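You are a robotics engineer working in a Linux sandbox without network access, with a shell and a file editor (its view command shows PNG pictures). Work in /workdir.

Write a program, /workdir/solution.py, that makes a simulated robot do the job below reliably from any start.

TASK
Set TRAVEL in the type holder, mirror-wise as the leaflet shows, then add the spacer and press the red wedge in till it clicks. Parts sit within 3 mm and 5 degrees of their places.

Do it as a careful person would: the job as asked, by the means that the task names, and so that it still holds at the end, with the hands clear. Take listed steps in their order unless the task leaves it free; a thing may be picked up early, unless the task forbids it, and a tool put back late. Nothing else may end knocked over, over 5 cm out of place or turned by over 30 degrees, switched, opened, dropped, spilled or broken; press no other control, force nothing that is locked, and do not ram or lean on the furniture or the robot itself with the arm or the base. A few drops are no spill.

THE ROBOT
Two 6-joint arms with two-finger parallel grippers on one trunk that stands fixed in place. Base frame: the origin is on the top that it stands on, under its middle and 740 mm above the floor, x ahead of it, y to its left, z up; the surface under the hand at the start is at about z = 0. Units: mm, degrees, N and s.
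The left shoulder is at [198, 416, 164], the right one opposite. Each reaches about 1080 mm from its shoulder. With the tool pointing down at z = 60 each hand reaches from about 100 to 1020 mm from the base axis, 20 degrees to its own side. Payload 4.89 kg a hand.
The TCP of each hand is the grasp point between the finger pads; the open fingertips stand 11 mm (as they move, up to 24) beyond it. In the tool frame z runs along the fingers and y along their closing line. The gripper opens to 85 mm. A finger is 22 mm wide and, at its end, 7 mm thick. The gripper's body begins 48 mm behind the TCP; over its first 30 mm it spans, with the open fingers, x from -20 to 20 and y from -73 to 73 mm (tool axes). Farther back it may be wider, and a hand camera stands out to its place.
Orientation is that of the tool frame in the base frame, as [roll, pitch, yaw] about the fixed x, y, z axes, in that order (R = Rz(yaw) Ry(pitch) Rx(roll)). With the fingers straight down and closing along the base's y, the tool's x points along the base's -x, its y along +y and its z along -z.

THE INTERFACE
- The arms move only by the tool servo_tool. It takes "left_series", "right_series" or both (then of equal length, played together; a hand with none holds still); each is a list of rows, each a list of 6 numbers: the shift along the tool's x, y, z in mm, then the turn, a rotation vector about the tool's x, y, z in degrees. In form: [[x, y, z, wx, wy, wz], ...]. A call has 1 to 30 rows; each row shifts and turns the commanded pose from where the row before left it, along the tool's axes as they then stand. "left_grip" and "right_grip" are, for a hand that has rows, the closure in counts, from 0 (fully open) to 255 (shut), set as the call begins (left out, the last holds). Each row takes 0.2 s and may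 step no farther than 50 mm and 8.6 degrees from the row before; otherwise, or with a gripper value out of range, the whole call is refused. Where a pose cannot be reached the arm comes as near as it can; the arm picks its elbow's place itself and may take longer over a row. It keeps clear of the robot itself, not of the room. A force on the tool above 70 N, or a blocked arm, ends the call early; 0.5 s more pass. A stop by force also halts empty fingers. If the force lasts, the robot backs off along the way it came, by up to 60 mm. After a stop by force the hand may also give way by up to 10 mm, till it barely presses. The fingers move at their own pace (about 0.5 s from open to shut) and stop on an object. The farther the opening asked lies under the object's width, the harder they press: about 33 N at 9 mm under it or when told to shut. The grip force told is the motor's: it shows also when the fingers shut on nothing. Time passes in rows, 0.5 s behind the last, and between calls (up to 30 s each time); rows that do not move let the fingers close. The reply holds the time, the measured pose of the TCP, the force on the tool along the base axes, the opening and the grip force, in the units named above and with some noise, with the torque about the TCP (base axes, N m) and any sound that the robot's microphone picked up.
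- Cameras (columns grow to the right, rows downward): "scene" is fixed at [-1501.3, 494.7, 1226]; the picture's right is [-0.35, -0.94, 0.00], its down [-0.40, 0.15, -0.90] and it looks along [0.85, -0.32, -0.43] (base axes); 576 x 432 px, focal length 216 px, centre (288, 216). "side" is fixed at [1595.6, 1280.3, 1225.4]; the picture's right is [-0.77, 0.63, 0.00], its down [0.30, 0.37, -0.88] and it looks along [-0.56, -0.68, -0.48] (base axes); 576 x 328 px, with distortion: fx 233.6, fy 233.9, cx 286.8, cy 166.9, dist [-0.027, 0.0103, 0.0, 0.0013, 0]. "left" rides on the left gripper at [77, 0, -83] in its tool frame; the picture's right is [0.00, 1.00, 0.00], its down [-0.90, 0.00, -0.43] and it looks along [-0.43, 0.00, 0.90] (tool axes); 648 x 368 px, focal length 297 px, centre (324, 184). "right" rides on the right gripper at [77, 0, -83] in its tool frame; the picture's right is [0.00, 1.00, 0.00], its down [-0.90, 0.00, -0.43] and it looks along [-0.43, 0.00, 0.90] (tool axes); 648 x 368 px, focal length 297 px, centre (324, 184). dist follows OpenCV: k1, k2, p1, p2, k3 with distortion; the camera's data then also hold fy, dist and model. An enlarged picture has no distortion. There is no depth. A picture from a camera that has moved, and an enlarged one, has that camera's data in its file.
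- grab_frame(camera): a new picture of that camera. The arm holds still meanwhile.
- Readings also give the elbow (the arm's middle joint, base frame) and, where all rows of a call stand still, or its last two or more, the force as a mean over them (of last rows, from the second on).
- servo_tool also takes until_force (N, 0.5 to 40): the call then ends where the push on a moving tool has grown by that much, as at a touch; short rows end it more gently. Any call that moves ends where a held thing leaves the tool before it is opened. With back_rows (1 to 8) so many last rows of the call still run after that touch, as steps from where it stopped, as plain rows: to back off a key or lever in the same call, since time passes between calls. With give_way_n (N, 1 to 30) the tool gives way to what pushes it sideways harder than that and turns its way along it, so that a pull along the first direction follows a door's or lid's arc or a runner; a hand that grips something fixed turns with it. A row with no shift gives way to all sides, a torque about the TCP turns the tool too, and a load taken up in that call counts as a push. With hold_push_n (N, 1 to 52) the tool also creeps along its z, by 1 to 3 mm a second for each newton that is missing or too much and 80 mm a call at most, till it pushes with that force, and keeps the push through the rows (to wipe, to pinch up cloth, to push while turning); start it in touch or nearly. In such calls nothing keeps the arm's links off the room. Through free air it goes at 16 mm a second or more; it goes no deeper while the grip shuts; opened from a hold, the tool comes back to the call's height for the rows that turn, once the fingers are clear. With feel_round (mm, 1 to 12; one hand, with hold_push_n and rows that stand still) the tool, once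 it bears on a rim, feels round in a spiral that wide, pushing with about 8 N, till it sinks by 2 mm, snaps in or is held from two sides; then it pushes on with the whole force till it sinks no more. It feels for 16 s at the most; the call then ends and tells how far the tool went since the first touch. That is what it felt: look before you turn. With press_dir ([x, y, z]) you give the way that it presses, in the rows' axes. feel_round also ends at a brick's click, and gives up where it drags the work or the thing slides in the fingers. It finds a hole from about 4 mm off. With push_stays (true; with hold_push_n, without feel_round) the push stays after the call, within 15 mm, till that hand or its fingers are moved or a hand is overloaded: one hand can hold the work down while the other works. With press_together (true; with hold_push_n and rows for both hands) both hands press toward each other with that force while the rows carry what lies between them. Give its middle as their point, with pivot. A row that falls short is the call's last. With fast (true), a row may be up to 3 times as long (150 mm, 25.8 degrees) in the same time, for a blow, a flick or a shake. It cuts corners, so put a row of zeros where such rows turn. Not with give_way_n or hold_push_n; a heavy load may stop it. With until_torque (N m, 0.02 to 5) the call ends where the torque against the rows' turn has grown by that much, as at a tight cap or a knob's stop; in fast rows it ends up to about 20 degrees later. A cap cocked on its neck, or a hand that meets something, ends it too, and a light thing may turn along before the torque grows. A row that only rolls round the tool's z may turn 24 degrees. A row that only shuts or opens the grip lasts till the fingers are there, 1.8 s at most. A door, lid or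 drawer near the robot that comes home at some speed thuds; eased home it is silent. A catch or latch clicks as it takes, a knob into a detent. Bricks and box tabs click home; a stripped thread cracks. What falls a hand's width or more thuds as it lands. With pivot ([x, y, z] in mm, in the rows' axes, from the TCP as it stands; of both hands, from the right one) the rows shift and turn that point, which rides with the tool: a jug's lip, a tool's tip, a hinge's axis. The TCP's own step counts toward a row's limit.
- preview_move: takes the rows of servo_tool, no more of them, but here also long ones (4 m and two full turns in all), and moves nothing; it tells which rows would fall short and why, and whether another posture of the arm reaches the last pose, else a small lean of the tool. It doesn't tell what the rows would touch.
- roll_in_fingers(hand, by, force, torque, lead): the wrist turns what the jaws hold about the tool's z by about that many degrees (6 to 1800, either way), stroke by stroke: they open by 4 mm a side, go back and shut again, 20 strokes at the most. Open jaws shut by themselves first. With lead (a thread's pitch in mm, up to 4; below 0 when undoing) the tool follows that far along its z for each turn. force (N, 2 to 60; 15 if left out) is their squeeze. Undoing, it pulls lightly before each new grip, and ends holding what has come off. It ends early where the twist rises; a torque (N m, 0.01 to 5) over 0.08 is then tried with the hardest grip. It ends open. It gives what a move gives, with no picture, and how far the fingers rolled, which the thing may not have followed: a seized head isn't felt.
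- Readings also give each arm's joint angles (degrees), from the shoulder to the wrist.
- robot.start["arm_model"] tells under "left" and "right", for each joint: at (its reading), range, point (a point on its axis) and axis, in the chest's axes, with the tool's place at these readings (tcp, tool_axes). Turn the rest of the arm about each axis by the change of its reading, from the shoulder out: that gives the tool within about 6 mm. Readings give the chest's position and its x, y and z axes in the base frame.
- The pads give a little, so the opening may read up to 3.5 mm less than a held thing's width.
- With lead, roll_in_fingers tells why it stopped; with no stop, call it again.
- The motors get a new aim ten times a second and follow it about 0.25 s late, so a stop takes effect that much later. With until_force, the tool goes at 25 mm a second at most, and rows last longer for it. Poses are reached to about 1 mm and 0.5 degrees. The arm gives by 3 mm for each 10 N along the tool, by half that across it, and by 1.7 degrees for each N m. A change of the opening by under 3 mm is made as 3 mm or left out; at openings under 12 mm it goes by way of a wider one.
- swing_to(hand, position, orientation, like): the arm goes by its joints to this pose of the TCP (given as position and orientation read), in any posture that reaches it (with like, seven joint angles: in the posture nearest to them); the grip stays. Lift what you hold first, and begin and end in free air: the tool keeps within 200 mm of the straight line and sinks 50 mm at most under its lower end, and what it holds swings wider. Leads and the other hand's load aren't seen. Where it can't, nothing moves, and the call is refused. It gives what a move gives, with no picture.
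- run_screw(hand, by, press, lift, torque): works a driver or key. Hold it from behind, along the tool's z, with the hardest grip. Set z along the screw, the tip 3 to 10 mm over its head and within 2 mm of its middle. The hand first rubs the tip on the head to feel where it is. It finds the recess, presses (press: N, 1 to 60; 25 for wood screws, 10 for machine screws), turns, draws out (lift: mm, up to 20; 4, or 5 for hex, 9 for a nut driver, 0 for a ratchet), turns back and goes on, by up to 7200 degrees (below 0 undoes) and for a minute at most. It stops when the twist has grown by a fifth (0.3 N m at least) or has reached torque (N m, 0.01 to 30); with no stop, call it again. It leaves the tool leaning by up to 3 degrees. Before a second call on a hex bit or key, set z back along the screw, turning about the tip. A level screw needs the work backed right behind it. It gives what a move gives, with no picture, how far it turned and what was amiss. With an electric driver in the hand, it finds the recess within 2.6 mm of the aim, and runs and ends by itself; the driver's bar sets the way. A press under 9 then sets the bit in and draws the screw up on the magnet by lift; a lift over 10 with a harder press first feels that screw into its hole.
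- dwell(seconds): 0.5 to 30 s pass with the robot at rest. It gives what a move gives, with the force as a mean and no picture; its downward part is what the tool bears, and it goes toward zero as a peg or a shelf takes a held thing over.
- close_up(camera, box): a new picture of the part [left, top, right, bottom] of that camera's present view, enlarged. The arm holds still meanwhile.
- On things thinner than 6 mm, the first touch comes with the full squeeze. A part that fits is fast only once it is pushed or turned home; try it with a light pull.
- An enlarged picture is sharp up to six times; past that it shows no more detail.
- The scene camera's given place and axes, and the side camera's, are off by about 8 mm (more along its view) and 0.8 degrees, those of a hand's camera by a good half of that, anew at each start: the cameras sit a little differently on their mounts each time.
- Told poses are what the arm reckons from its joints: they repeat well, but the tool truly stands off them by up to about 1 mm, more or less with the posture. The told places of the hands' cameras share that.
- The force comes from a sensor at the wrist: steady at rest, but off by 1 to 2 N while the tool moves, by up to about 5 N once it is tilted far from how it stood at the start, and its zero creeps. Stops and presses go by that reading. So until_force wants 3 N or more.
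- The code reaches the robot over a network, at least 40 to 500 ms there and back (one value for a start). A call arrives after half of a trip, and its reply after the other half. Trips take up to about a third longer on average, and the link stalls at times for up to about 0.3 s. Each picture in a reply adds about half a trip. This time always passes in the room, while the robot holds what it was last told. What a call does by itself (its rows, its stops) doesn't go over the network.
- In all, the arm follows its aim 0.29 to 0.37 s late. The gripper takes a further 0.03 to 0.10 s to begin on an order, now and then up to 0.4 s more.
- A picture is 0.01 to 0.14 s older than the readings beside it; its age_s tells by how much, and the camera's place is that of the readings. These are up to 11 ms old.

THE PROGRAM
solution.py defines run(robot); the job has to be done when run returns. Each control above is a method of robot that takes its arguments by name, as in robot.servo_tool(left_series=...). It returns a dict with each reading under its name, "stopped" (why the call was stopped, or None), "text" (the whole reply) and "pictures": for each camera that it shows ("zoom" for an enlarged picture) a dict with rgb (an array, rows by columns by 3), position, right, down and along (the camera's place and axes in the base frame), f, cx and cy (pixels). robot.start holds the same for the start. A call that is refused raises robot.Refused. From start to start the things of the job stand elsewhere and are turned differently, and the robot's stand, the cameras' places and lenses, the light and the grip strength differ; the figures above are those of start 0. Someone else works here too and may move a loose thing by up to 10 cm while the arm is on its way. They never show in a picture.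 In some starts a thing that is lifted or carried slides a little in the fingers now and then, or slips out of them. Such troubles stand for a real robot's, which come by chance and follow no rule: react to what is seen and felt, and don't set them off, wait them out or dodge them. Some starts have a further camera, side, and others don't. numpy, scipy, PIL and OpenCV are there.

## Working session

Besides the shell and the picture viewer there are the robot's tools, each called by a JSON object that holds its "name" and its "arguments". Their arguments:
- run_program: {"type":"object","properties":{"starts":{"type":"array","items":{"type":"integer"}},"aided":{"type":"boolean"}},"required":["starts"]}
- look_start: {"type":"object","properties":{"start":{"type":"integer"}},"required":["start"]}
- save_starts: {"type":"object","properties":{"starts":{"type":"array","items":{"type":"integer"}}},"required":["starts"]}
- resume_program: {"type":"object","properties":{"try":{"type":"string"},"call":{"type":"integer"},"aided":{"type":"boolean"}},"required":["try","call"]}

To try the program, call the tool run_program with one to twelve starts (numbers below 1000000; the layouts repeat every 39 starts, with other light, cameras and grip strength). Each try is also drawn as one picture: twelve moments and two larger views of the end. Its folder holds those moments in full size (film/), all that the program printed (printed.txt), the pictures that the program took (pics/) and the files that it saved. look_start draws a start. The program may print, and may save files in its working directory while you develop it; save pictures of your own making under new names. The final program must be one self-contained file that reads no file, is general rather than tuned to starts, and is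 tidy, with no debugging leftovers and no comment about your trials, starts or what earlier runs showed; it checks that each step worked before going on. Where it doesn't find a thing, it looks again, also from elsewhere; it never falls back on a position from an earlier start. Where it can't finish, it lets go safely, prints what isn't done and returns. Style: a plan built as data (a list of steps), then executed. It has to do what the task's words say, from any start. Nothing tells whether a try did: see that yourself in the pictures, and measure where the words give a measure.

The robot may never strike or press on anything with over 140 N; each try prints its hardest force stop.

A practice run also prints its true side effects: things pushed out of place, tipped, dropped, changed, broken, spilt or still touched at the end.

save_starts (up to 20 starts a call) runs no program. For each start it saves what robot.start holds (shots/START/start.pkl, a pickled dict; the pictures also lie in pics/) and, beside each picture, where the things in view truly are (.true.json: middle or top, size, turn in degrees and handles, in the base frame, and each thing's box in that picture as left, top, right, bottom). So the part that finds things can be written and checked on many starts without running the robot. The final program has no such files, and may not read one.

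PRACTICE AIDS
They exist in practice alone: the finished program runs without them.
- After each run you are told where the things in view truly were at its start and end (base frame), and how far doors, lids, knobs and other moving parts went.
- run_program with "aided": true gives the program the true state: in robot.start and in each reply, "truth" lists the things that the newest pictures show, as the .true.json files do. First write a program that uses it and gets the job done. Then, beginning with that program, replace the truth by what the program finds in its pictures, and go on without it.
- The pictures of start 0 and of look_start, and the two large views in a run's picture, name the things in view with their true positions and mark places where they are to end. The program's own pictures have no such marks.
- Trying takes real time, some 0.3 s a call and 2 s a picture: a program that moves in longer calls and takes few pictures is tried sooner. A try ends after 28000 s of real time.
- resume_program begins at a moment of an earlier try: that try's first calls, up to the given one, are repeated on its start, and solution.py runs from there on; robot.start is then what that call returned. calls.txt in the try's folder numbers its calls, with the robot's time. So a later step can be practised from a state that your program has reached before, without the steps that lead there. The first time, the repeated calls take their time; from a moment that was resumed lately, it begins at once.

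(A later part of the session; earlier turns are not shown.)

```bash
cd /workdir; for s in 9 11; do echo == $s; cat runs/034_start$s/printed.txt; tail -15 runs/034_start$s/calls.txt; ls runs/034_start$s/pics | wc -l; ls runs/034_start$s/pics | tail -4; done; for s in 2 4 6 8 37; do echo $s; tail -1 runs/034_start$s/calls.txt;  ls runs/034_start$s/pics | wc -l; ls -la runs/034_start$s; done
```

```text
== 9
set the T: stopped in row 13 (left hand): the held thing left the tool; the commanded pose is now the measured one
forced T [360. 405.  83.]
set the T: dropped
forced T [211. 174.  79.]
set the T: dropped
forced T [287. 250.  95.]
set the T: dropped
set the L: stopped in row 6 (left hand): the held thing left the tool; the commanded pose is now the measured one
350 722.3 s servo_tool
351 722.5 s close_up
352 724.0 s servo_tool
353 726.3 s servo_tool
354 727.5 s servo_tool
355 729.5 s servo_tool
356 735.4 s servo_tool
357 735.6 s close_up
358 737.0 s servo_tool
359 740.3 s servo_tool
360 741.5 s servo_tool
361 743.2 s servo_tool
362 744.4 s servo_tool
363 746.1 s servo_tool
364 746.3 s close_up
306
404_zoom.json
404_zoom.png
411_zoom.json
411_zoom.png
== 11
forced R [241. 145. 100.]
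set the R: dropped
set the R: it is no longer where it was
set the R: it has shifted
forced V [259. 160. 100.]
set the V: dropped
forced E [273. 173.  98.]
set the E: dropped
forced E [269. 172. 112.]
set the E: dropped
361 803.5 s servo_tool
362 803.7 s close_up
363 805.2 s servo_tool
364 807.5 s servo_tool
365 808.7 s servo_tool
366 810.8 s servo_tool
367 815.1 s servo_tool
368 815.3 s close_up
369 816.8 s servo_tool
370 820.0 s servo_tool
371 821.1 s servo_tool
372 823.1 s servo_tool
373 824.4 s servo_tool
374 826.0 s servo_tool
375 826.3 s close_up
344
414_zoom.json
414_zoom.png
421_zoom.json
421_zoom.png
2
425 980.6 s servo_tool
336
total 60716
drwxr-xr-x   4 agent agent     4096 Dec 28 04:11 .
drwxr-xr-x 108 agent agent     4096 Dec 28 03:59 ..
-rw-r--r--   1 agent agent     9387 Jan  1  1970 calls.txt
drwxr-xr-x   2 agent agent     4096 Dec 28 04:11 film
-rw-r--r--   1 agent agent  1390088 Jan  1  1970 film.png
-rw-r--r--   1 agent agent    71030 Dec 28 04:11 log.txt
drwxr-xr-x   2 agent agent    12288 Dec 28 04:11 pics
-rw-r--r--   1 agent agent      203 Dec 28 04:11 printed.txt
-rw-r--r--   1 agent agent    99917 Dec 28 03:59 solution.py
-rw-r--r--   1 agent agent 60561894 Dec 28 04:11 trace.pkl
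4
516 1093.5 s servo_tool
394
total 72376
drwxr-xr-x   4 agent agent     4096 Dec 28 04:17 .
drwxr-xr-x 108 agent agent     4096 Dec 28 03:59 ..
-rw-r--r--   1 agent agent    11493 Jan  1  1970 calls.txt
drwxr-xr-x   2 agent agent     4096 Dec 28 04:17 film
-rw-r--r--   1 agent agent  1457195 Jan  1  1970 film.png
-rw-r--r--   1 agent agent    84505 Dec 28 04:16 log.txt
drwxr-xr-x   2 agent agent    20480 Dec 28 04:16 pics
-rw-r--r--   1 agent agent      433 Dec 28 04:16 printed.txt
-rw-r--r--   1 agent agent    99917 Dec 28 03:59 solution.py
-rw-r--r--   1 agent agent 72413662 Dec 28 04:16 trace.pkl
6
464 1166.9 s servo_tool
354
total 52072
drwxr-xr-x   4 agent agent     4096 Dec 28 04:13 .
drwxr-xr-x 108 agent agent     4096 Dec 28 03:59 ..
-rw-r--r--   1 agent agent    10345 Jan  1  1970 calls.txt
drwxr-xr-x   2 agent agent     4096 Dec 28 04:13 film
-rw-r--r--   1 agent agent  1317933 Jan  1  1970 film.png
-rw-r--r--   1 agent agent    76570 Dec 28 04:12 log.txt
drwxr-xr-x   2 agent agent    12288 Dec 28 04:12 pics
-rw-r--r--   1 agent agent      248 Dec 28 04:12 printed.txt
-rw-r--r--   1 agent agent    99917 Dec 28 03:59 solution.py
-rw-r--r--   1 agent agent 51778486 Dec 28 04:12 trace.pkl
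8
666 1508.6 s servo_tool
546
total 81324
drwxr-xr-x   4 agent agent     4096 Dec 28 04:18 .
drwxr-xr-x 108 agent agent     4096 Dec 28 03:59 ..
-rw-r--r--   1 agent agent    15020 Jan  1  1970 calls.txt
drwxr-xr-x   2 agent agent     4096 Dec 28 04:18 film
-rw-r--r--   1 agent agent  1502834 Jan  1  1970 film.png
-rw-r--r--   1 agent agent   104180 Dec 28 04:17 log.txt
drwxr-xr-x   2 agent agent    20480 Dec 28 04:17 pics
-rw-r--r--   1 agent agent      536 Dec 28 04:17 printed.txt
-rw-r--r--   1 agent agent    99917 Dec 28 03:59 solution.py
-rw-r--r--   1 agent agent 81502565 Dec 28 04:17 trace.pkl
37
759 1746.4 s servo_tool
476
total 89080
drwxr-xr-x   4 agent agent     4096 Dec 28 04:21 .
drwxr-xr-x 108 agent agent     4096 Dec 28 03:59 ..
-rw-r--r--   1 agent agent    17262 Jan  1  1970 calls.txt
drwxr-xr-x   2 agent agent     4096 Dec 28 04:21 film
-rw-r--r--   1 agent agent  1394788 Jan  1  1970 film.png
-rw-r--r--   1 agent agent   129293 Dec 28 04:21 log.txt
drwxr-xr-x   2 agent agent    20480 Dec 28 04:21 pics
-rw-r--r--   1 agent agent      514 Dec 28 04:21 printed.txt
-rw-r--r--   1 agent agent    99917 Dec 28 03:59 solution.py
-rw-r--r--   1 agent agent 89522853 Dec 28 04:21 trace.pkl
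```

```bash
cd /workdir; cat src/a_geom.py src/b_kin.py
```

```text
"""Set TRAVEL mirror-wise in the type holder, add the spacer and press the wedge home.

Units are mm, degrees and N.  A pose is a 4 x 4 matrix in the base frame.  The holder's
frame lies in the middle of its rim, x toward the handle, z up.  A part's frame lies in the
middle of its foot and has the holder's axes once the part is set.
"""
import contextlib
import functools
import itertools
from collections import Counter, namedtuple

import cv2
import numpy as np
from scipy import ndimage
from scipy.optimize import least_squares
from scipy.spatial import ConvexHull
from scipy.spatial.distance import cdist
from scipy.spatial.transform import Rotation

WORD = 'TRAVEL'
UP = np.array([0.0, 0.0, 1.0])


class Trouble(Exception):
    """A step did not work out."""


class Hindered(Trouble):
    """Something kept the arm from its aim, and would do so again."""


class OutOfReach(Hindered):
    """The arm fell short of its aim."""


class Impasse(Trouble):
    """A search all over the table, or through all grips, came to nothing."""


# ---------------------------------------------------------------- poses

def pose(rotation=np.eye(3), position=(0, 0, 0)):
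    result = np.eye(4)
    result[:3, :3], result[:3, 3] = rotation, position
    return result


def turn(axis, degrees):
    """The pose that turns about x, y or z."""
    c, s = np.cos(np.radians(degrees)), np.sin(np.radians(degrees))
    i, j = {'x': (1, 2), 'y': (2, 0), 'z': (0, 1)}[axis]
    result = np.eye(4)
    result[i, i], result[i, j], result[j, i], result[j, j] = c, -s, s, c
    return result


def shift(x, y, z):
    return pose(position=(x, y, z))


def twist(six):
    """The pose for a shift and a rotation vector."""
    return pose(Rotation.from_rotvec(six[3:6], degrees=True).as_matrix(), six[:3])


def difference(a, b):
    """Shift and rotation vector from pose a to pose b, in a's axes."""
    step = np.linalg.inv(a) @ b
    return np.r_[step[:3, 3], Rotation.from_matrix(step[:3, :3]).as_rotvec(degrees=True)]


def is_near(a, b, distance, angle):
    six = difference(a, b)
    return np.linalg.norm(six[:3]) < distance and np.linalg.norm(six[3:]) < angle


def nudged(start, six):
    """The pose shifted, and turned about its own origin, in base axes."""
    return pose(twist(six)[:3, :3] @ start[:3, :3], start[:3, 3] + six[:3])


def apply(frame, points):
    return np.asarray(points, float) @ frame[:3, :3].T + frame[:3, 3]


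def raised(start, height):
    return shift(0, 0, height) @ start


def unit(vector):
    return vector / np.linalg.norm(vector)


def angle_between(a, b):
    return np.degrees(np.arccos(np.clip(np.dot(a, b), -1, 1)))


def tool_pose(position, heading, pitch=0.0):
    """Fingers down, the camera toward the heading, the fingertips swung its way by pitch."""
    return shift(*position) @ turn('z', heading) @ turn('x', 180) @ turn('y', pitch)


def box_corners(low, high):
    return np.array(list(itertools.product(*zip(low, high))), float)


# ---------------------------------------------------------------- the things of the job

RIM_HEIGHT = 37.0
CHANNEL_DEPTH = 11.0
CHANNEL_HEAD = 57.9
CASE_FLOOR = 5.0
BODY_DEPTH = 17.0
BODY_HEIGHT = 22.0
RELIEF = 2.0
HOLDER_BOXES = (
    ((-69.9, -16.1, -17), (69.9, 16.1, 0)),
    ((-63, -26, -37), (63, 26, -8)),
    ((-12, -48, -37), (12, 48, -29)),
    ((69, -4, -13), (84, 4, -4)),
    ((82, -11, -20), (152, 11, 2)),
)

# Body width and the outline of the raised letter seen from above, in tenths of a mm.
GLYPHS = {
    'T': (15.3, [[-67, 67, -67, 30, -58, 30, -53, 56, -16, 56, -16, -56, -38, -60, -38, -67,
                 38, -67, 38, -60, 16, -56, 16, 56, 53, 56, 58, 30, 67, 30, 67, 67]]),
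    'R': (16.35, [[72, 67, -12, 67, -25, 63, -41, 54, -49, 36, -48, 16, -37, 0, -23, -8, -59, -57,
                   -72, -60, -72, -67, -28, -67, 7, -11, 24, -11, 24, -56, 8, -60, 8, -67, 72, -67,
                   72, -60, 56, -56, 56, 56, 72, 60],
                  [-10, 52, 4, 56, 24, 56, 24, 1, -2, 2, -14, 10, -18, 20, -18, 39]]),
    'A': (16.9, [[-15, 67, -65, -57, -75, -60, -75, -67, -13, -67, -13, -60, -28, -56, -15, -23,
                  37, -23, 50, -56, 33, -60, 33, -67, 75, -67, 75, -60, 65, -57, 16, 67],
                 [11, 46, 32, -11, -11, -11]]),
    'V': (15.85, [[-70, 67, -70, 60, -58, 57, -7, -67, 7, -67, 60, 57, 70, 60, 70, 67, 13, 67,
                   13, 60, 26, 56, -10, -27, -44, 57, -32, 60, -32, 67]]),
    'E': (14.85, [[-56, 67, -56, 33, -46, 33, -42, 56, 13, 56, 13, 7, -23, 7, -27, 21, -37, 21,
                   -37, -19, -27, -19, -23, -5, 13, -5, 13, -56, -47, -55, -55, -29, -65, -29,
                   -63, -67, 65, -67, 65, -60, 48, -56, 48, 56, 65, 60, 65, 67]]),
    'L': (14.35, [[-7, 67, -7, 60, 13, 56, 13, -56, -44, -56, -53, -27, -62, -27, -59, -67,
                   62, -67, 62, -60, 45, -56, 45, 56, 62, 60, 62, 67]]),
}


class Edges:
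    """Points along a thing's edges, with their directions and the two faces that meet there."""

    def __init__(self, lines, spacing, fewest=0):
        rows = []
        for a, b, face_1, face_2, bright_left in lines:
            a, b = np.array(a, float), np.array(b, float)
            length = np.linalg.norm(b - a)
            count = max(int(length / spacing), fewest)
            rows += [np.r_[a + (b - a) * (k + 0.5) / count, (b - a) / length, face_1, face_2, bright_left]
                     for k in range(count)]
        rows = np.array(rows)
        self.points, self.directions, self.faces_1, self.faces_2 = np.split(rows[:, :12], 4, axis=1)
        self.bright_left = rows[:, 12]


def ring(points):
    return zip(points, np.roll(points, -1, axis=0))


def outline_lines(outline, height, hole=False):
    """The edges of a level face that is brighter than what lies round it."""
    if (cv2.contourArea(np.float32(outline), oriented=True) < 0) != hole:
        outline = outline[::-1]
    return [((*a, height), (*b, height), UP, UP, 1) for a, b in ring(outline)]


def hull_lines(corners):
    """The edges of the convex body with these corners."""
    hull = ConvexHull(corners)
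    normals = hull.equations[:, :3]
    return [(*hull.points[np.intersect1d(*hull.simplices[[k, j]])], normals[k], normals[j], 0)
            for k, others in enumerate(hull.neighbors) for j in others if j > k and normals[k] @ normals[j] < 0.9999]


def prism(profile):
    """The corners of an (x, z) profile drawn out over the channel's width."""
    return np.array([(x, side * BODY_DEPTH / 2, z) for x, z in profile for side in (-1, 1)])


class Part:
    """A letter, the spacer or the wedge: its shape and its place in the holder."""

    def __init__(self, name, profile, head, outlines=(), alike=(np.eye(4),), chamfered=None):
        self.name, self.outlines, self.alike = name, outlines, alike
        self.profile = np.array(profile, float)
        self.width, self.body_height = np.ptp(self.profile, axis=0)
        self.height = self.body_height + (RELIEF if outlines else 0)
        self.middle = np.array([0, 0, self.body_height / 2])
        self.place = shift(head - self.width / 2, 0, -CHANNEL_DEPTH)
        self.corners = prism([(x, z and self.height) for x, z in profile])
        self.faces = [unit(np.array([b[1] - a[1], 0, a[0] - b[0]])) for a, b in ring(self.profile)]
        self.faces += [np.array([0.0, side, 0.0]) for side in (-1, 1)]
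        self.closings = [face for face in self.faces if not (outlines and face[2])
                         and any(face @ other < -0.999 for other in self.faces)]
        lattice = itertools.product(*[np.arange(low + 0.5, high, 1.5) for low, high
                                      in zip(self.corners.min(0), self.corners.max(0))])
        self.inner = np.array([(x, y, z) for x, y, z in lattice
                               if cv2.pointPolygonTest(np.float32(self.profile), (x, z), False) > 0])
        lines = hull_lines(prism(chamfered or profile))
        self.body_edges, self.plain = Edges(lines, 2.0), self.plain_faces()
        for k, outline in enumerate(outlines):
            lines += outline_lines(outline, self.height, hole=k > 0)
        self.edges = Edges(lines, 1.5)

    def plain_faces(self):
        """Each face that bears no letter, with points over its middle."""
        faces = np.array(self.faces)
        depth, plain = (prism(self.profile) @ faces.T).max(0) - self.inner @ faces.T, []
        for k, face in enumerate(faces):
            if not (self.outlines and face[2] > 0):
                under = (depth[:, k] < 1.6) & (np.delete(depth, k, axis=1).min(1) > 1.9)
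                plain.append((face, self.inner[under] + np.outer(depth[under, k], face)))
        return plain

    def resting(self, face, x, y, yaw, support):
        """The pose with that face down on a level support, the middle over (x, y)."""
        axis = np.cross(face, -UP)
        size = np.linalg.norm(axis)
        axis = axis / size if size > 1e-6 else np.array([0.0, 1.0, 0.0])
        lying = turn('z', yaw) @ twist(np.r_[0, 0, 0, axis * angle_between(face, -UP)])
        middle = apply(lying, self.middle)
        return shift(x - middle[0], y - middle[1], support - self.lowest(lying)) @ lying

    def swivelled(self, at, yaw):
        """The pose turned about the upright through the part's middle."""
        return nudged(at @ shift(*self.middle), (0, 0, 0, 0, 0, yaw)) @ shift(*-self.middle)

    def lowest(self, at):
        return apply(at, self.corners)[:, 2].min()

    def face_down(self, at):
        return int(np.argmin(np.array(self.faces) @ at[2, :3]))

    def relief(self, step):
        """Level points over the letter's face and how much of each the letter covers."""
        fine = 0.05
        size = np.round(np.array([self.width - 0.6, BODY_DEPTH - 0.6]) / step).astype(int)
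        canvas = np.zeros(np.round(size[::-1] * step / fine).astype(int), np.float32)
        centre = np.array(canvas.shape[::-1]) / 2 - 0.5
        cv2.fillPoly(canvas, [np.round(o / fine + centre).astype(np.int32) for o in self.outlines], 1.0)
        x, y = np.meshgrid(*[(np.arange(n) - (n - 1) / 2) * step for n in size])
        cover = cv2.resize(canvas, tuple(size), interpolation=cv2.INTER_AREA)
        return np.dstack([x, y, np.full_like(x, self.height)]), cover


def make_parts():
    """The parts in the order of the leaflet, from the handle's end on."""
    def block(width, height):
        return [(-width / 2, 0), (width / 2, 0), (width / 2, height), (-width / 2, height)]

    parts, head = [], CHANNEL_HEAD
    for letter in WORD:
        width, outlines = GLYPHS[letter]
        outlines = [np.reshape(o, (-1, 2)) / 10 for o in outlines]
        parts.append(Part(letter, block(width, BODY_HEIGHT), head, outlines))
        head -= width
    parts.append(Part('spacer', block(12, 20), head, alike=(np.eye(4), turn('z', 180))))
    wedge = [(-1.7, 0), (6.75, 0), (6.75, 22), (-6.75, 22)]
    parts.append(Part('wedge', wedge, head - 12, chamfered=[wedge[0], (5.25, 0), (6.75, 1.5), *wedge[2:]]))
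    return parts


SPACER_OVER = shift(0, 0, 20) @ turn('y', 180)
SPACER_BEVELS = Edges(hull_lines([(x * (6 - inset), y * (8.5 - inset), z) for x in (-1, 1) for y in (-1, 1)
                                  for inset, z in ((0.6, -0.25), (0, 0.35), (0, 19.95), (0.3, 20.25))]), 1.0, fewest=6)
RIM_CORNERS = np.array([(-1, -1, 0), (1, -1, 0), (1, 1, 0), (-1, 1, 0)]) * (69.85, 16.05, 0)
RIM_EDGES = Edges(outline_lines(RIM_CORNERS[:, :2], 0), 3.0, fewest=30)


# ---------------------------------------------------------------- the robot's build

ARM_FOOT = np.array([60.0, -420.0, 164.0])
SIDE_OFFSET, UPPER_ARM, FOREARM, WRIST, HAND = 134.0, 425.0, 392.0, 100.0, 242.0
JOINT_RANGE = np.array([(-170, 170), (-50, 100), (12, 162), (-60, 265), (10, 170), (-168, 168)])
MIRROR = {'right': np.eye(4), 'left': np.diag([1.0, -1.0, 1.0, 1.0])}
CAMERA = np.array([77.0, 0.0, -83.0])
CAMERA_PITCH = 25.6
CAMERA_POSE = shift(*CAMERA) @ turn('y', -CAMERA_PITCH) @ turn('z', 90)
FOCAL, PICTURE_SIZE = 297.0, np.array([648.0, 368.0])
PAD_WIDTH, PAD_THICKNESS, PAD_ROUNDING = 22.0, 7.0, 4.5
FULL_OPENING = 85.0
PARKED = {'left': tool_pose((-335, 650, 380), 338), 'right': tool_pose((400, -300, 400), 180)}

# Each link as a row of balls: its frame, its two ends, the number of balls and their radius.
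LINKS = (
    (0, (0, 0, -140), (0, 0, 0), 4, 80),
    (0, (0, 50, 0), (0, 155, 0), 3, 78),
    (1, (0, 137, -370), (0, 137, -60), 7, 63),
    (1, (0, 0, 0), (0, 150, 0), 4, 42),
    (2, (0, 7, -330), (0, 7, -60), 6, 50),
    (2, (0, 0, 0), (0, 134, 0), 3, 71),
    (3, (0, 0, -280), (0, 0, -100), 5, 62),
    (3, (80, 0, -100), (80, 0, -100), 1, 22),
    (3, (0, -30, -58), (0, 30, -58), 2, 42),
    (3, (0, 0, -50), (0, 0, 0), 2, 38),
)
BALL_FRAMES = np.concatenate([[frame] * count for frame, _, _, count, _ in LINKS])
BALL_PLACES = np.concatenate([np.linspace((*a, 1), (*b, 1), count) for _, a, b, count, _ in LINKS])
BALL_RADII = np.concatenate([[radius] * count for _, _, _, count, radius in LINKS])
TRUNK_BALLS, FOREARM_BALLS, HAND_BALLS, LIMB_BALLS = slice(0, 14), slice(18, 27), slice(24, None), slice(0, 27)
UNDERSIDE = np.array([apply(turn('z', heading) @ turn('y', slope), (0.85, 0, 0))
                      for heading in range(0, 360, 45) for slope in (0, 40, 75)])


def tip_reach(opening):
    """How far the fingertips stand beyond the TCP."""
    return np.interp(opening, (0, 18, 25, 31, 45, 65, 85), (23.9, 24.2, 23.8, 23.3, 21.4, 17.4, 10.8))


def finger_hulls(opening):
    """Corner sets, in the tool frame, of the pads, their backs and their links."""
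    gap, tip, hulls = opening / 2, tip_reach(opening), []
    for side in (-1, 1):
        pad = box_corners((-11, gap, tip - 38), (11, gap + PAD_THICKNESS, tip))
        back = box_corners((-7.5, gap + 6, tip - 38), (7.5, gap + 13.5, tip - 6))
        link = np.r_[box_corners((-14, gap, tip - 45), (14, gap + 24, tip - 36)),
                     box_corners((-20, 5, -78), (20, 73, -60))]
        hulls += [corners * (1, side, 1) for corners in (pad, back, link)]
    return hulls


def pad_points(opening, spacing):
    """Points over a pad's face with its rounded corners, as (x, 0, z) in the tool frame."""
    half = PAD_WIDTH / 2
    x, back = np.meshgrid(np.linspace(-half, half, int(PAD_WIDTH / spacing) + 1), np.arange(0, 30, spacing))
    outward = np.maximum(np.abs(x) - half + PAD_ROUNDING, 0)
    back = back + PAD_ROUNDING - np.sqrt(PAD_ROUNDING ** 2 - outward ** 2)
    return np.column_stack([x.ravel(), 0 * x.ravel(), tip_reach(opening) - back.ravel()])


@functools.lru_cache(None)
def hand_points(opening):
    """Points over the outside of the whole hand, in the tool frame."""
    def shell(low, high, spacing=11):
        points = np.array(list(itertools.product(*[np.linspace(a, b, int((b - a) / spacing) + 2)
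                                                   for a, b in zip(low, high)])))
        return points[(np.isclose(points, low) | np.isclose(points, high)).any(1)]

    gap, tip = opening / 2, tip_reach(opening)
    finger = np.vstack([pad_points(opening, 4.4) + (0, gap + y, 0) for y in (0, PAD_THICKNESS)]
                       + [shell((-7.5, gap + 13, tip - 30), (7.5, gap + 13.5, tip - 6), 7),
                          shell((-14, gap, tip - 45), (14, gap + 24, tip - 36))])
    body = [(44 * np.cos(a), 44 * np.sin(a), z) for a in np.radians(range(0, 360, 18)) for z in range(-80, -300, -20)]
    links = shell((-20, -73, -78), (20, 73, -48))
    links[:, 1] *= 1 - (1 - opening / FULL_OPENING) * np.interp(links[:, 2], (-78, -48), (0.15, 0.45))
    camera, plug = shell((59, -28, -126), (103, 28, -72)), shell((-57, -20, -122), (-35, 20, -80))
    return np.vstack([finger, finger * (1, -1, 1), body, links, camera, plug])


def looking_at(point, distance, heading, pitch):
    """The tool's pose that puts the point in the middle of its camera's picture."""
    tool = tool_pose((0, 0, 0), heading, pitch)
    return shift(*(point - apply(tool @ CAMERA_POSE, (0, 0, distance)))) @ tool


def arm_frames(joints):
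    """Shoulder, elbow, wrist and the tool's pose of an arm built like the right one."""
    j1, j2, j3, j4, j5, j6 = joints
    shoulder = shift(*ARM_FOOT) @ turn('z', j1)
    elbow = shoulder @ turn('y', j2) @ shift(0, 0, UPPER_ARM)
    wrist = elbow @ turn('y', j3) @ shift(0, 0, FOREARM)
    tool = (wrist @ turn('y', -j4) @ shift(WRIST, SIDE_OFFSET, 0) @ turn('x', 90 - j5)
            @ turn('y', 180) @ turn('z', j6) @ shift(0, 0, HAND))
    return shoulder, elbow, wrist, tool


def tool_at(side, joints):
    return MIRROR[side] @ arm_frames(joints)[3] @ MIRROR[side]


def joints_for(side, tool):
    """The joint angles for a tool pose, elbow up and wrist outward; out of their range if it is beyond reach."""
    tool = MIRROR[side] @ tool @ MIRROR[side]
    tool_x, tool_z = tool[:3, 0], tool[:3, 2]
    centre = tool[:3, 3] - HAND * tool_z - ARM_FOOT
    j1 = np.arctan2(centre[1], centre[0]) - np.arcsin(min(SIDE_OFFSET / np.hypot(*centre[:2]), 1))
    j1 = (j1 + np.pi) % (2 * np.pi) - np.pi
    out, across = np.array([np.cos(j1), np.sin(j1), 0]), np.array([-np.sin(j1), np.cos(j1), 0])
    lean = np.arctan2(-tool_z @ out, -tool_z[2])
    link = np.cos(lean) * out - np.sin(lean) * UP
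    wrist = centre - WRIST * link
    ahead, above = wrist @ out, wrist[2]
    bend = np.clip((ahead ** 2 + above ** 2 - UPPER_ARM ** 2 - FOREARM ** 2) / (2 * UPPER_ARM * FOREARM), -1, 1)
    j3 = np.arccos(bend)
    j2 = np.arctan2(ahead, above) - np.arctan2(FOREARM * np.sin(j3), UPPER_ARM + FOREARM * bend)
    j5 = np.pi / 2 - np.arcsin(np.clip(tool_z @ across, -1, 1))
    j6 = np.arctan2(-link @ -tool[:3, 1], -link @ tool_x)
    return np.degrees([j1, j2, j3, j2 + j3 - lean, j5, j6])


def arm_balls(side, joints):
    frames = MIRROR[side] @ np.array(arm_frames(joints))
    return np.einsum('nij,nj->ni', frames[BALL_FRAMES], BALL_PLACES)[:, :3]


OTHER_ARM = {'left': arm_balls('right', joints_for('right', PARKED['right'])),
             'right': arm_balls('left', joints_for('left', PARKED['left']))}


def from_uprights(points):
    """Each point's distance from the head's leaning mast and from the arms' feet."""
    x, y, z = points.T
    mast = np.hypot(x - np.interp(z, (70, 700), (6, -142)), y) - np.interp(z, (55, 100), (49, 14))
    foot = np.hypot(x - ARM_FOOT[0], np.abs(y) + ARM_FOOT[1]) - 84
    return np.minimum(mast, np.maximum(foot, z - 120))


def self_margin(side, balls, hand):
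    """How far an arm, given by its balls and its hand's points, keeps from the robot itself, the other arm parked."""
    radii = BALL_RADII
    own = cdist(balls[HAND_BALLS], balls[TRUNK_BALLS]) - radii[HAND_BALLS, None] - radii[TRUNK_BALLS]
    other = cdist(balls, OTHER_ARM[side]) - radii[:, None] - radii
    hand_to_trunks = [cdist(hand, arm[TRUNK_BALLS]) - (radii[TRUNK_BALLS] - 6) for arm in (balls, OTHER_ARM[side])]
    forearm = from_uprights(balls[FOREARM_BALLS]) - radii[FOREARM_BALLS]
    return min(margins.min() for margins in (own, other, *hand_to_trunks, forearm, from_uprights(hand)))
```

```bash
cd /workdir; cat src/c_vision.py
```

```text
# ---------------------------------------------------------------- seeing

MOUNT_DOUBT = np.array([4.0, 4.0, 6.0, 0.6, 0.6, 0.6])
TABLE_GREEN = 0.09


def sample(image, pixels):
    """The image's values at these pixels, zero outside."""
    flat = np.float32(pixels).reshape(-1, 2)
    grid = np.resize(flat, (len(flat) // 512 + 1, 512, 2))
    values = cv2.remap(image, grid, None, cv2.INTER_LINEAR).reshape(-1, *image.shape[2:])
    return values[:len(flat)].reshape(*pixels.shape[:-1], *image.shape[2:])


def greenness(tone):
    return tone[..., 1] - (tone[..., 0] + tone[..., 2]) / 2


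def redness(tone):
    return tone[..., 0] - tone[..., 1]


def yellowness(tone):
    return (tone[..., 0] + tone[..., 1]) / 2 - tone[..., 2]


class Picture:
    """A picture of a hand's camera.  It follows later changes of that camera's correction."""

    def __init__(self, data, side, correction, tool, opening):
        self.rgb = np.ascontiguousarray(data['rgb'], np.uint8)
        self.tone = np.log(self.rgb + np.float32(25))
        self.told = pose(np.column_stack([data['right'], data['down'], data['along']]), data['position'])
        self.focal, self.centre = data['f'], np.array([data['cx'], data['cy']]) - 0.5
        self.side, self.correction, self.tool, self.slopes = side, correction, tool, {}
        self.in_view = 1 - self.silhouette(apply(tool, hull) for hull in finger_hulls(opening))
        self.in_view[:2] = self.in_view[-2:] = self.in_view[:, :2] = self.in_view[:, -2:] = 0

    @property
    def camera(self):
        return self.told @ twist(self.correction)

    def project(self, points, camera=None):
        camera = self.camera if camera is None else camera
        local = (points - camera[:3, 3]) @ camera[:3, :3]
        return self.centre + self.focal * local[..., :2] / np.maximum(local[..., 2:], 1)

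    def on_level(self, pixels, height):
        camera = self.camera
        flat = (pixels - self.centre) / self.focal
        rays = np.concatenate([flat, np.ones_like(flat[..., :1])], axis=-1) @ camera[:3, :3].T
        return camera[:3, 3] + rays * (height - camera[2, 3]) / np.minimum(rays[..., 2:], -0.05)

    def scale(self, point):
        """Pixels to the mm at that point."""
        camera = self.camera
        return self.focal / max((point - camera[:3, 3]) @ camera[:3, 2], 20)

    def shows(self, points):
        return sample(self.in_view, self.project(points)) > 0.9

    def silhouette(self, hulls):
        mask, camera = np.zeros(self.rgb.shape[:2], np.float32), self.camera
        for hull in hulls:
            if ((hull - camera[:3, 3]) @ camera[:3, 2]).min() > 10:
                cv2.fillConvexPoly(mask, cv2.convexHull(self.project(hull, camera).round().astype(np.int32)), 1.0)
        return mask

    def past_robot(self):
        """Where the view is not blocked by the fingers or the arms."""
        own = arm_balls(self.side, joints_for(self.side, self.tool))
        balls = apply(np.linalg.inv(self.camera), np.vstack([own[LIMB_BALLS], OTHER_ARM[self.side][LIMB_BALLS]]))
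        tangents = np.sqrt(np.maximum((balls ** 2).sum(1) - np.tile(BALL_RADII[LIMB_BALLS], 2) ** 2, 0))
        rays = np.dstack([(self.pixels() - self.centre) / self.focal, np.ones_like(self.in_view)])
        return self.in_view * (rays / np.linalg.norm(rays, axis=2, keepdims=True) @ balls.T < tangents).all(2)

    def green(self):
        return cv2.blur(greenness(self.tone), (3, 3)) > TABLE_GREEN

    def wooden(self):
        """Where the picture has the colour of the type case; the table tells the camera's colour cast."""
        yellow = cv2.blur(yellowness(self.tone), (5, 5))
        return np.float32(yellow > 0.08 + (np.median(yellow[self.green]) if self.green.any() else 0))

    def pixels(self):
        return np.dstack(np.indices(self.in_view.shape)[::-1])

    def changes(self, before, height):
        """Where the picture differs from an earlier one from the same place."""
        then = sample(cv2.blur(before.tone, (3, 3)), before.project(self.on_level(self.pixels(), height)))
        now = cv2.blur(self.tone, (3, 3))
        return np.maximum(now - cv2.dilate(then, None), cv2.erode(then, None) - now).max(-1) > 0.15

    def slope(self, blur):
        """The gradient of whichever colour changes most, as the height of a step."""
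        blur = max(0.8, round(blur * 2) / 2)
        if blur not in self.slopes:
            smooth = cv2.GaussianBlur(self.rgb / np.float32(130), (0, 0), blur)
            both = np.stack([cv2.Sobel(smooth, -1, *order, ksize=1) for order in ((1, 0), (0, 1))], axis=-1)
            strongest = (both ** 2).sum(-1).argmax(-1)[..., None, None]
            self.slopes[blur] = np.take_along_axis(both, strongest, 2)[:, :, 0] * np.float32(1.25 * blur)
        return self.slopes[blur]

    def edge_view(self, edges, at):
        """The edge points that face the camera: their numbers, pixels and normals."""
        camera, points = self.camera, apply(at, edges.points)
        toward = (camera[:3, 3] - points) @ at[:3, :3]
        toward /= np.linalg.norm(toward, axis=1, keepdims=True)
        facing = np.maximum((toward * edges.faces_1).sum(1), (toward * edges.faces_2).sum(1)) > 0.15
        pixels = self.project(points, camera)
        along = self.project(points + edges.directions @ at[:3, :3].T, camera) - pixels
        length = np.linalg.norm(along, axis=1)
        shown = np.flatnonzero(facing & (length > 0.3 * length.max()) & (sample(self.in_view, pixels) > 0.9))
        return shown, pixels[shown], along[shown, ::-1] * (1, -1) / length[shown, None]

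    def edges_found(self, edges, at, reach, hidden):
        """Where the edges show within reach: model points, pixels, normals and the steps' heights."""
        shown, pixels, normals = self.edge_view(edges, at)
        keep = ~hidden(apply(at, edges.points[shown]), self.camera[:3, 3])
        shown, pixels, normals = shown[keep], pixels[keep], normals[keep]
        scale = self.scale(at[:3, 3])
        offsets = np.linspace(-1, 1, 41)
        span = max(reach * scale, 1.5)
        trail = pixels[:, None] + span * offsets[:, None] * normals[:, None]
        steps = (sample(self.slope(0.12 * scale), trail) * normals[:, None]).sum(-1)
        steps = np.where(edges.bright_left[shown, None] > 0, steps, np.abs(steps))
        peaks = np.zeros_like(steps)
        peaks[:, 1:-1] = steps[:, 1:-1] * (steps[:, 1:-1] >= np.maximum(steps[:, :-2], steps[:, 2:]))
        best = (np.minimum(peaks, 0.3 + 0.1 * peaks) * (1 - 0.6 * offsets ** 2)).argmax(1)
        rows = np.arange(len(shown))
        return edges.points[shown], trail[rows, best], normals, peaks[rows, best]

    def faces_found(self, part, at, hidden):
        """For each plain face in good view: its colours, and at which of its points an edge shows."""
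        eye = self.camera[:3, 3]
        for face, points in part.plain:
            points = apply(at, points)
            if angle_between(at[:3, :3] @ face, unit(eye - points.mean(0))) < 66:
                pixels = self.project(points[self.shows(points) & ~hidden(points, eye)])
                if len(pixels) > 12:
                    slopes = sample(self.slope(0.25 * self.scale(points[0])), pixels)
                    yield sample(self.tone, pixels), np.linalg.norm(slopes, axis=1) > 0.05


FAINTEST_EDGE, EDGE_NOISE = 0.035, 0.5


class Fit(namedtuple('Fit', 'at found missing')):
    """A thing's pose, with the numbers of its edge points that showed there and that did not."""

    @property
    def share(self):
        return self.found / max(self.found + self.missing, 1)

    @property
    def evidence(self):
        return self.found - self.missing


def best_of(fits):
    return max(fits, key=lambda fit: fit.evidence)


def in_the_open(points, eye):
    """Which of the points are hidden where nothing stands about: none."""
    return np.zeros(len(points), bool)


def refine(pictures, edges, at, freedom, axes=np.eye(3), reaches=(1.5, 0.8, 0.6), hidden=in_the_open):
    """Fit a thing's pose to the pictures' edges; freedom is how far it may shift and turn in those axes."""
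    pivot = pose(axes, apply(at, edges.points.mean(0)))
    local = np.linalg.inv(pivot) @ at
    free = np.flatnonzero(freedom)
    stiffness = np.array(freedom, float)[free] ** -2
    scales = [picture.scale(pivot[:3, 3]) for picture in pictures]
    values = np.zeros(6)

    def misses(values, found):
        placed = pivot @ twist(values) @ local
        return np.concatenate([((picture.project(apply(placed, points)) - pixels) * normals).sum(1) / scale
                               for picture, scale, (points, pixels, normals, _) in zip(pictures, scales, found)])

    for reach in reaches:
        found = [picture.edges_found(edges, pivot @ twist(values) @ local, reach, hidden) for picture in pictures]
        strong = np.concatenate([steps for *_, steps in found]) > FAINTEST_EDGE
        if strong.sum() < 8:
            return Fit(at, 0, len(strong))
        miss = misses(values, found)
        slopes = np.column_stack([(misses(values + 0.01 * np.eye(6)[k], found) - miss) / 0.01 for k in free])
        change = np.zeros(len(free))
        for spread in np.array([1.0, 0.5, 0.3, 0.3]) * reach:
            weighted = slopes.T * strong / (1 + ((miss + slopes @ change) / spread) ** 2) / EDGE_NOISE ** 2
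            change = -np.linalg.solve(weighted @ slopes + np.diag(stiffness),
                                      weighted @ miss + stiffness * values[free])
        values[free] += change
    in_place = strong & (np.abs(misses(values, found)) < max(0.35, 0.7 / min(scales)))
    return Fit(pivot @ twist(values) @ local, in_place.sum(), (~in_place).sum())


def holder_guesses(picture):
    """Poses at which the picture's colours suggest the holder, the likeliest first."""
    step, level = 2.5, 20.0
    x, y = np.meshgrid(np.arange(-150, 900, step), np.arange(-450, 1050, step))
    pixels = picture.project(np.dstack([x, y, np.full_like(x, level)]))
    ground = np.clip(sample(greenness(picture.tone), pixels), -0.35, 0.12)
    u, v = np.meshgrid(*[np.arange(-70, 71) * step] * 2)
    best, best_yaw = np.full(ground.shape, -1.0), np.zeros(ground.shape)
    for yaw in range(0, 360, 6):
        along, across, _ = np.moveaxis(apply(turn('z', -yaw), np.dstack([u, v, 0 * u])), -1, 0)
        pattern = np.zeros(u.shape, np.float32)
        for (low, high), value in reversed(list(zip(HOLDER_BOXES, (-0.4, -1.0, -1.0, -0.4, -0.7)))):
            pattern[(along > low[0]) & (along < high[0]) & (across > low[1]) & (across < high[1])] = value
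        pattern = cv2.GaussianBlur(pattern, (0, 0), 1.0) - cv2.GaussianBlur(pattern, (0, 0), 8.0)
        score = cv2.filter2D(ground, -1, pattern / np.linalg.norm(pattern))
        best_yaw[score > best] = yaw
        best = np.maximum(best, score)
    rows, columns = np.nonzero(best == ndimage.maximum_filter(best, 41))
    for k in np.argsort(-best[rows, columns])[:3]:
        cell = rows[k], columns[k]
        yield shift(x[cell], y[cell], RIM_HEIGHT) @ turn('z', best_yaw[cell]), best[cell]


def search(pictures, edges, poses, span, step, ways=np.eye(3)[:2]):
    """Try each pose at shifts up to span along those ways; give them best first, each at its best shift."""
    shifts = np.array(list(itertools.product(np.arange(-span, span + 0.1, step), repeat=len(ways)))) @ ways
    middle = apply(poses[0], edges.points.mean(0))
    totals, counts = np.zeros((len(poses), len(shifts))), np.zeros((len(poses), 1))
    for picture in pictures:
        slope = picture.slope(0.55 * step * picture.scale(middle))
        field = slope / (np.linalg.norm(slope, axis=2, keepdims=True) + np.float32(0.12))
        moves = picture.project(middle + shifts) - picture.project(middle)
        for k, at in enumerate(poses):
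            shown, pixels, normals = picture.edge_view(edges, at)
            agreement = np.einsum('snk,nk->sn', sample(field, pixels + moves[:, None]), normals)
            totals[k] += (agreement * np.where(edges.bright_left[shown] > 0, np.abs(agreement), agreement)).sum(1)
            counts[k] += len(shown)
    scores = totals / (counts + 5)
    return [shift(*shifts[scores[k].argmax()]) @ poses[k] for k in np.argsort(-scores.max(1))]


def rim_in(picture, guess):
    """The rim's fit in this one picture."""
    at = search([picture], RIM_EDGES, [guess @ turn('z', yaw) for yaw in range(-6, 7, 2)], 16, 2)[0]
    return refine([picture], RIM_EDGES, at, (5, 5, 5, 1, 1, 3), reaches=(3, 1.5, 0.8))


def rim_beside(picture, holder):
    """The holder's pose, put right sideways by what this picture shows of the rim."""
    at = search([picture], RIM_EDGES, [holder], 4, 1, holder[None, :3, 1])[0]
    fit = refine([picture], RIM_EDGES, at, (0.1, 1.5, 0, 0, 0, 0.5), holder[:3, :3])
    return fit.at if fit.share > 0.4 and fit.found > 15 else holder


def rim_sightings(pictures, holder):
    """The pictures that show the whole rim near that pose, each with the pixels of its corners."""
    fits = [(picture, rim_in(picture, holder)) for picture in pictures]
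    return [(picture, picture.project(apply(fit.at, RIM_CORNERS))) for picture, fit in fits
            if fit.share > 0.85 and picture.shows(apply(fit.at, RIM_CORNERS)).all()]


def fit_camera(sightings, holder, doubt, correction):
    """Correct the camera's mount so that the sightings of the rim's corners agree; give the holder's pose.

    The holder may be off by doubt (mm).  A sighting that will not agree is taken off the list.
    """
    def placed(values):
        return nudged(holder, np.r_[values[6:9], 0, 0, values[9]])

    def misses(values):
        corners = apply(placed(values), RIM_CORNERS)
        return np.array([(picture.project(corners, picture.told @ twist(values)) - pixels).ravel()
                         / (1 + 0.2 * picture.scale(holder[:3, 3])) for picture, pixels in sightings])

    def residuals(values):
        return np.r_[misses(values).ravel() * 2, values[:6] / MOUNT_DOUBT, values[6:] / doubt,
                     (placed(values)[2, 3] - RIM_HEIGHT) / 0.3]

    while True:
        values = least_squares(residuals, np.r_[correction, np.zeros(4)], loss='soft_l1', f_scale=1.5).x
        worst = np.abs(misses(values)).max(1)
        if worst.max() < 3 or len(sightings) == 1:
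            correction[:] = values[:6]
            return placed(values)
        del sightings[worst.argmax()]


def coloured_like(part, tone, ground):
    """Where the colours are those of the part, given the colours of the ground round about."""
    if part.name == 'wedge':
        return (redness(tone) > 0.42) & (yellowness(tone) < 0.8 * redness(tone))
    if part.name == 'spacer':
        unlike = np.hypot(greenness(tone - ground), yellowness(tone - ground)) > 0.07
        return unlike & (np.abs(greenness(tone)) < 0.07) & (redness(tone) < 0.06) & (yellowness(tone) < 0.06)
    return (yellowness(tone) > np.maximum(yellowness(ground), 0.08) + 0.04) & (redness(tone) < 0.55 * yellowness(tone))


def spots(picture, part, height, covered):
    """Pixels at which the colours suggest such a part outside the covered hulls, the likeliest first."""
    scale = picture.scale(picture.on_level(PICTURE_SIZE / 2, height))
    shrink = min(1.0, 0.9 / scale)
    scale *= shrink
    small, free = (cv2.resize(image, None, fx=shrink, fy=shrink, interpolation=cv2.INTER_AREA)
                   for image in (picture.rgb, picture.in_view * (1 - picture.silhouette(covered))))
    tone, ground = (np.log(image + np.float32(25))
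                    for image in (cv2.GaussianBlur(small, (0, 0), 0.7), cv2.medianBlur(small, int(25 * scale) * 2 + 1)))
    alike = free * coloured_like(part, tone, ground)
    bare = np.maximum(1 - free, (greenness(tone) > TABLE_GREEN - 0.02) | (yellowness(tone) > 0.07))
    xx, xy, yy = (ndimage.gaussian_filter(alike, 8 * scale, order) for order in ((2, 0), (1, 1), (0, 2)))
    roundness = -(8 * scale) ** 2 * ((xx + yy) / 2 + np.hypot((xx - yy) / 2, xy))
    strength = roundness * (cv2.GaussianBlur(bare, (0, 0), 20 * scale) > 0.45)
    rows, columns = np.nonzero((strength == ndimage.maximum_filter(strength, int(24 * scale))) & (strength > 0.07))
    order = np.argsort(-strength[rows, columns])
    return (np.column_stack([columns, rows])[order] + 0.5) / shrink - 0.5


def judged(pictures, part, fit, hidden):
    """The fit, marked down where the part's plain faces show another colour than theirs, or a letter."""
    faces = [face for picture in pictures for face in picture.faces_found(part, fit.at, hidden)]
    if not faces:
        return fit
    tone = np.median(np.vstack([tones for tones, _ in faces]), axis=0)
    looks = 'wedge' if greenness(tone) < -0.12 else 'letter' if yellowness(tone) > 0.23 else 'spacer'
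    if looks != ('letter' if part.outlines else part.name):
        return Fit(fit.at, 0, np.inf)
    return fit._replace(missing=fit.missing + sum(edges.sum() for _, edges in faces)) if part.outlines else fit


def best_fit(pictures, part, poses, hidden, freedom=(2, 2, 0.5, 0, 0, 8), **options):
    """The best fit that one of the poses leads to.  Pictures from several sides may disagree a little."""
    def fit_from(at):
        fit = refine(pictures, part.edges, at, freedom, hidden=hidden, **options)
        if len(pictures) > 1:
            singly = [refine([picture], part.edges, fit.at, (0.7, 0.7, 0.7, 0, 0, 0.7), hidden=hidden)
                      for picture in pictures]
            fit = Fit(fit.at, sum(one.found for one in singly), sum(one.missing for one in singly))
        return judged(pictures, part, fit, hidden)

    return best_of(map(fit_from, poses))


def match_resting(pictures, part, point, faces, support, hidden=in_the_open):
    """The best fit of the part near that point, turned any way, with one of these faces on the support."""
    poses = []
    for face in faces:
        turned = [part.resting(face, *point[:2], yaw, support) for yaw in range(0, 360, 10)]
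        likeliest = search(pictures, part.edges, turned, 8.75, 1.25)[:2]
        poses += likeliest + [part.swivelled(likeliest[0], 180)] * bool(part.outlines and not face[2])
    return best_fit(pictures, part, poses, hidden)


def match_tumbled(pictures, part, point, hidden):
    """The best fit of the part near that point, leaning any way."""
    halves = [np.eye(4)] + [turn(axis, 180) for axis in 'xyz']
    poses = [pose(rotation, point) for rotation in Rotation.random(6000, random_state=0).as_matrix()]
    if part.name != 'wedge':
        poses = poses[::4]
    poses = search(pictures, part.body_edges, [at @ shift(*-part.middle) for at in poses], 7.5, 2.5, np.eye(3))
    fits = [refine(pictures, part.body_edges, at, (4, 4, 4, 12, 12, 12), reaches=(3, 2, 1.2, 0.8), hidden=hidden)
            for at in poses[:40]]
    fit = best_of(judged(pictures, part, fit, hidden) for fit in fits)
    variants = [fit.at @ shift(*part.middle) @ quarter @ half @ shift(*-part.middle)
                for half in halves for quarter in (np.eye(4), turn('z', 90))]
    return best_fit(pictures, part, variants, hidden, (2, 2, 2, 6, 6, 6))


def legibility(picture, part, at):
    """How well the face shows this letter where it agrees least: 1 at best, under 0.5 for another letter."""
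    step = 0.25
    points, cover = part.relief(step)
    eye = apply(np.linalg.inv(at), picture.camera[:3, 3])
    under = points + (points - eye) * RELIEF / max(eye[2] - part.height, 1)
    used = (np.abs(under[..., :2]) < (part.width / 2 - 0.5, BODY_DEPTH / 2 - 0.5)).all(-1)
    used &= picture.shows(apply(at, points))
    with_walls = np.max([sample(cover, (points + depth * (under - points) - points[0, 0])[..., :2] / step)
                         for depth in (0, 0.5, 1)], axis=0)
    letter, ground = used & (cover > 0.9), used & (with_walls < 0.1)
    if min(letter.sum(), ground.sum()) < 0.12 * cover.size:
        return 0.0
    seen = sample(picture.rgb[..., 2].astype(np.float32), picture.project(apply(at, points)))
    dark, bright = np.median(seen[ground]), np.median(seen[letter])
    if bright < dark + 12:
        return 0.0
    seen = np.clip((seen - dark) / (bright - dark), 0, 1)
    least, most = (cv2.GaussianBlur(image, (0, 0), 0.7 / picture.scale(at[:3, 3]) / step) for image in (cover, with_walls))
    return 1 - np.abs(cv2.GaussianBlur(used * (seen - np.clip(seen, least, most)), (0, 0), 0.6 / step)).max()


def bevel_fit(picture, at):
    """How well the spacer's bevels show at that pose.  The one round its foot is twice as wide as the other."""
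    shown, pixels, normals = picture.edge_view(SPACER_BEVELS, at)
    moves = np.array(list(itertools.product(np.arange(-0.7, 0.71, 0.07), repeat=2))) * picture.scale(at[:3, 3])
    steps = np.abs(np.einsum('snk,nk->sn', sample(picture.slope(0), pixels + moves[:, None]), normals))
    heights = SPACER_BEVELS.points[shown, 2]
    return sum((steps / (steps + 0.06))[:, end].sum(1).max() / max(end.sum(), 30) for end in (heights < 2, heights > 18))


def right_end_up(pictures, part, at):
    """The pose, turned end over end if it is the spacer's and the bevels speak for that."""
    if part.name != 'spacer':
        return at
    poses = [refine([picture], part.edges, at, (1, 1, 1, 1, 1, 1)).at for picture in pictures]
    gains = [bevel_fit(picture, near @ SPACER_OVER) - bevel_fit(picture, near) for picture, near in zip(pictures, poses)]
    return at @ SPACER_OVER if sum(gains) > 0 else at


def match_held(picture, part, at, tool):
    """The best fit of a part that was gripped at that pose and may have slid between the pads since.

    One picture tells little about depth, so of all places along the line of sight it takes the likeliest: things slide down.
    """
    middle, closing = apply(at, part.middle), tool[:3, 1]
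    sight = middle - picture.camera[:3, 3]
    across = np.cross(closing, sight)
    plane = np.array([across / np.linalg.norm(across), closing / 3])
    for angles in ([0], range(-20, 21, 5)):
        poses = [nudged(at @ shift(*part.middle), np.r_[0, 0, 0, closing * angle]) @ shift(*-part.middle)
                 for angle in angles]
        fit = best_of(refine([picture], part.edges, near, (3, 1, 3, 0, 3, 0), tool[:3, :3], (1.5, 1, 0.8, 0.6))
                      for near in search([picture], part.edges, poses, 7.5, 1.25, plane)[:3] + [at])
        if fit.share > 0.8:
            break
    weighted = sight * (1, 1, 0.1)
    return fit._replace(at=shift(*sight * (weighted @ (middle - apply(fit.at, part.middle))) / (weighted @ sight)) @ fit.at)
```

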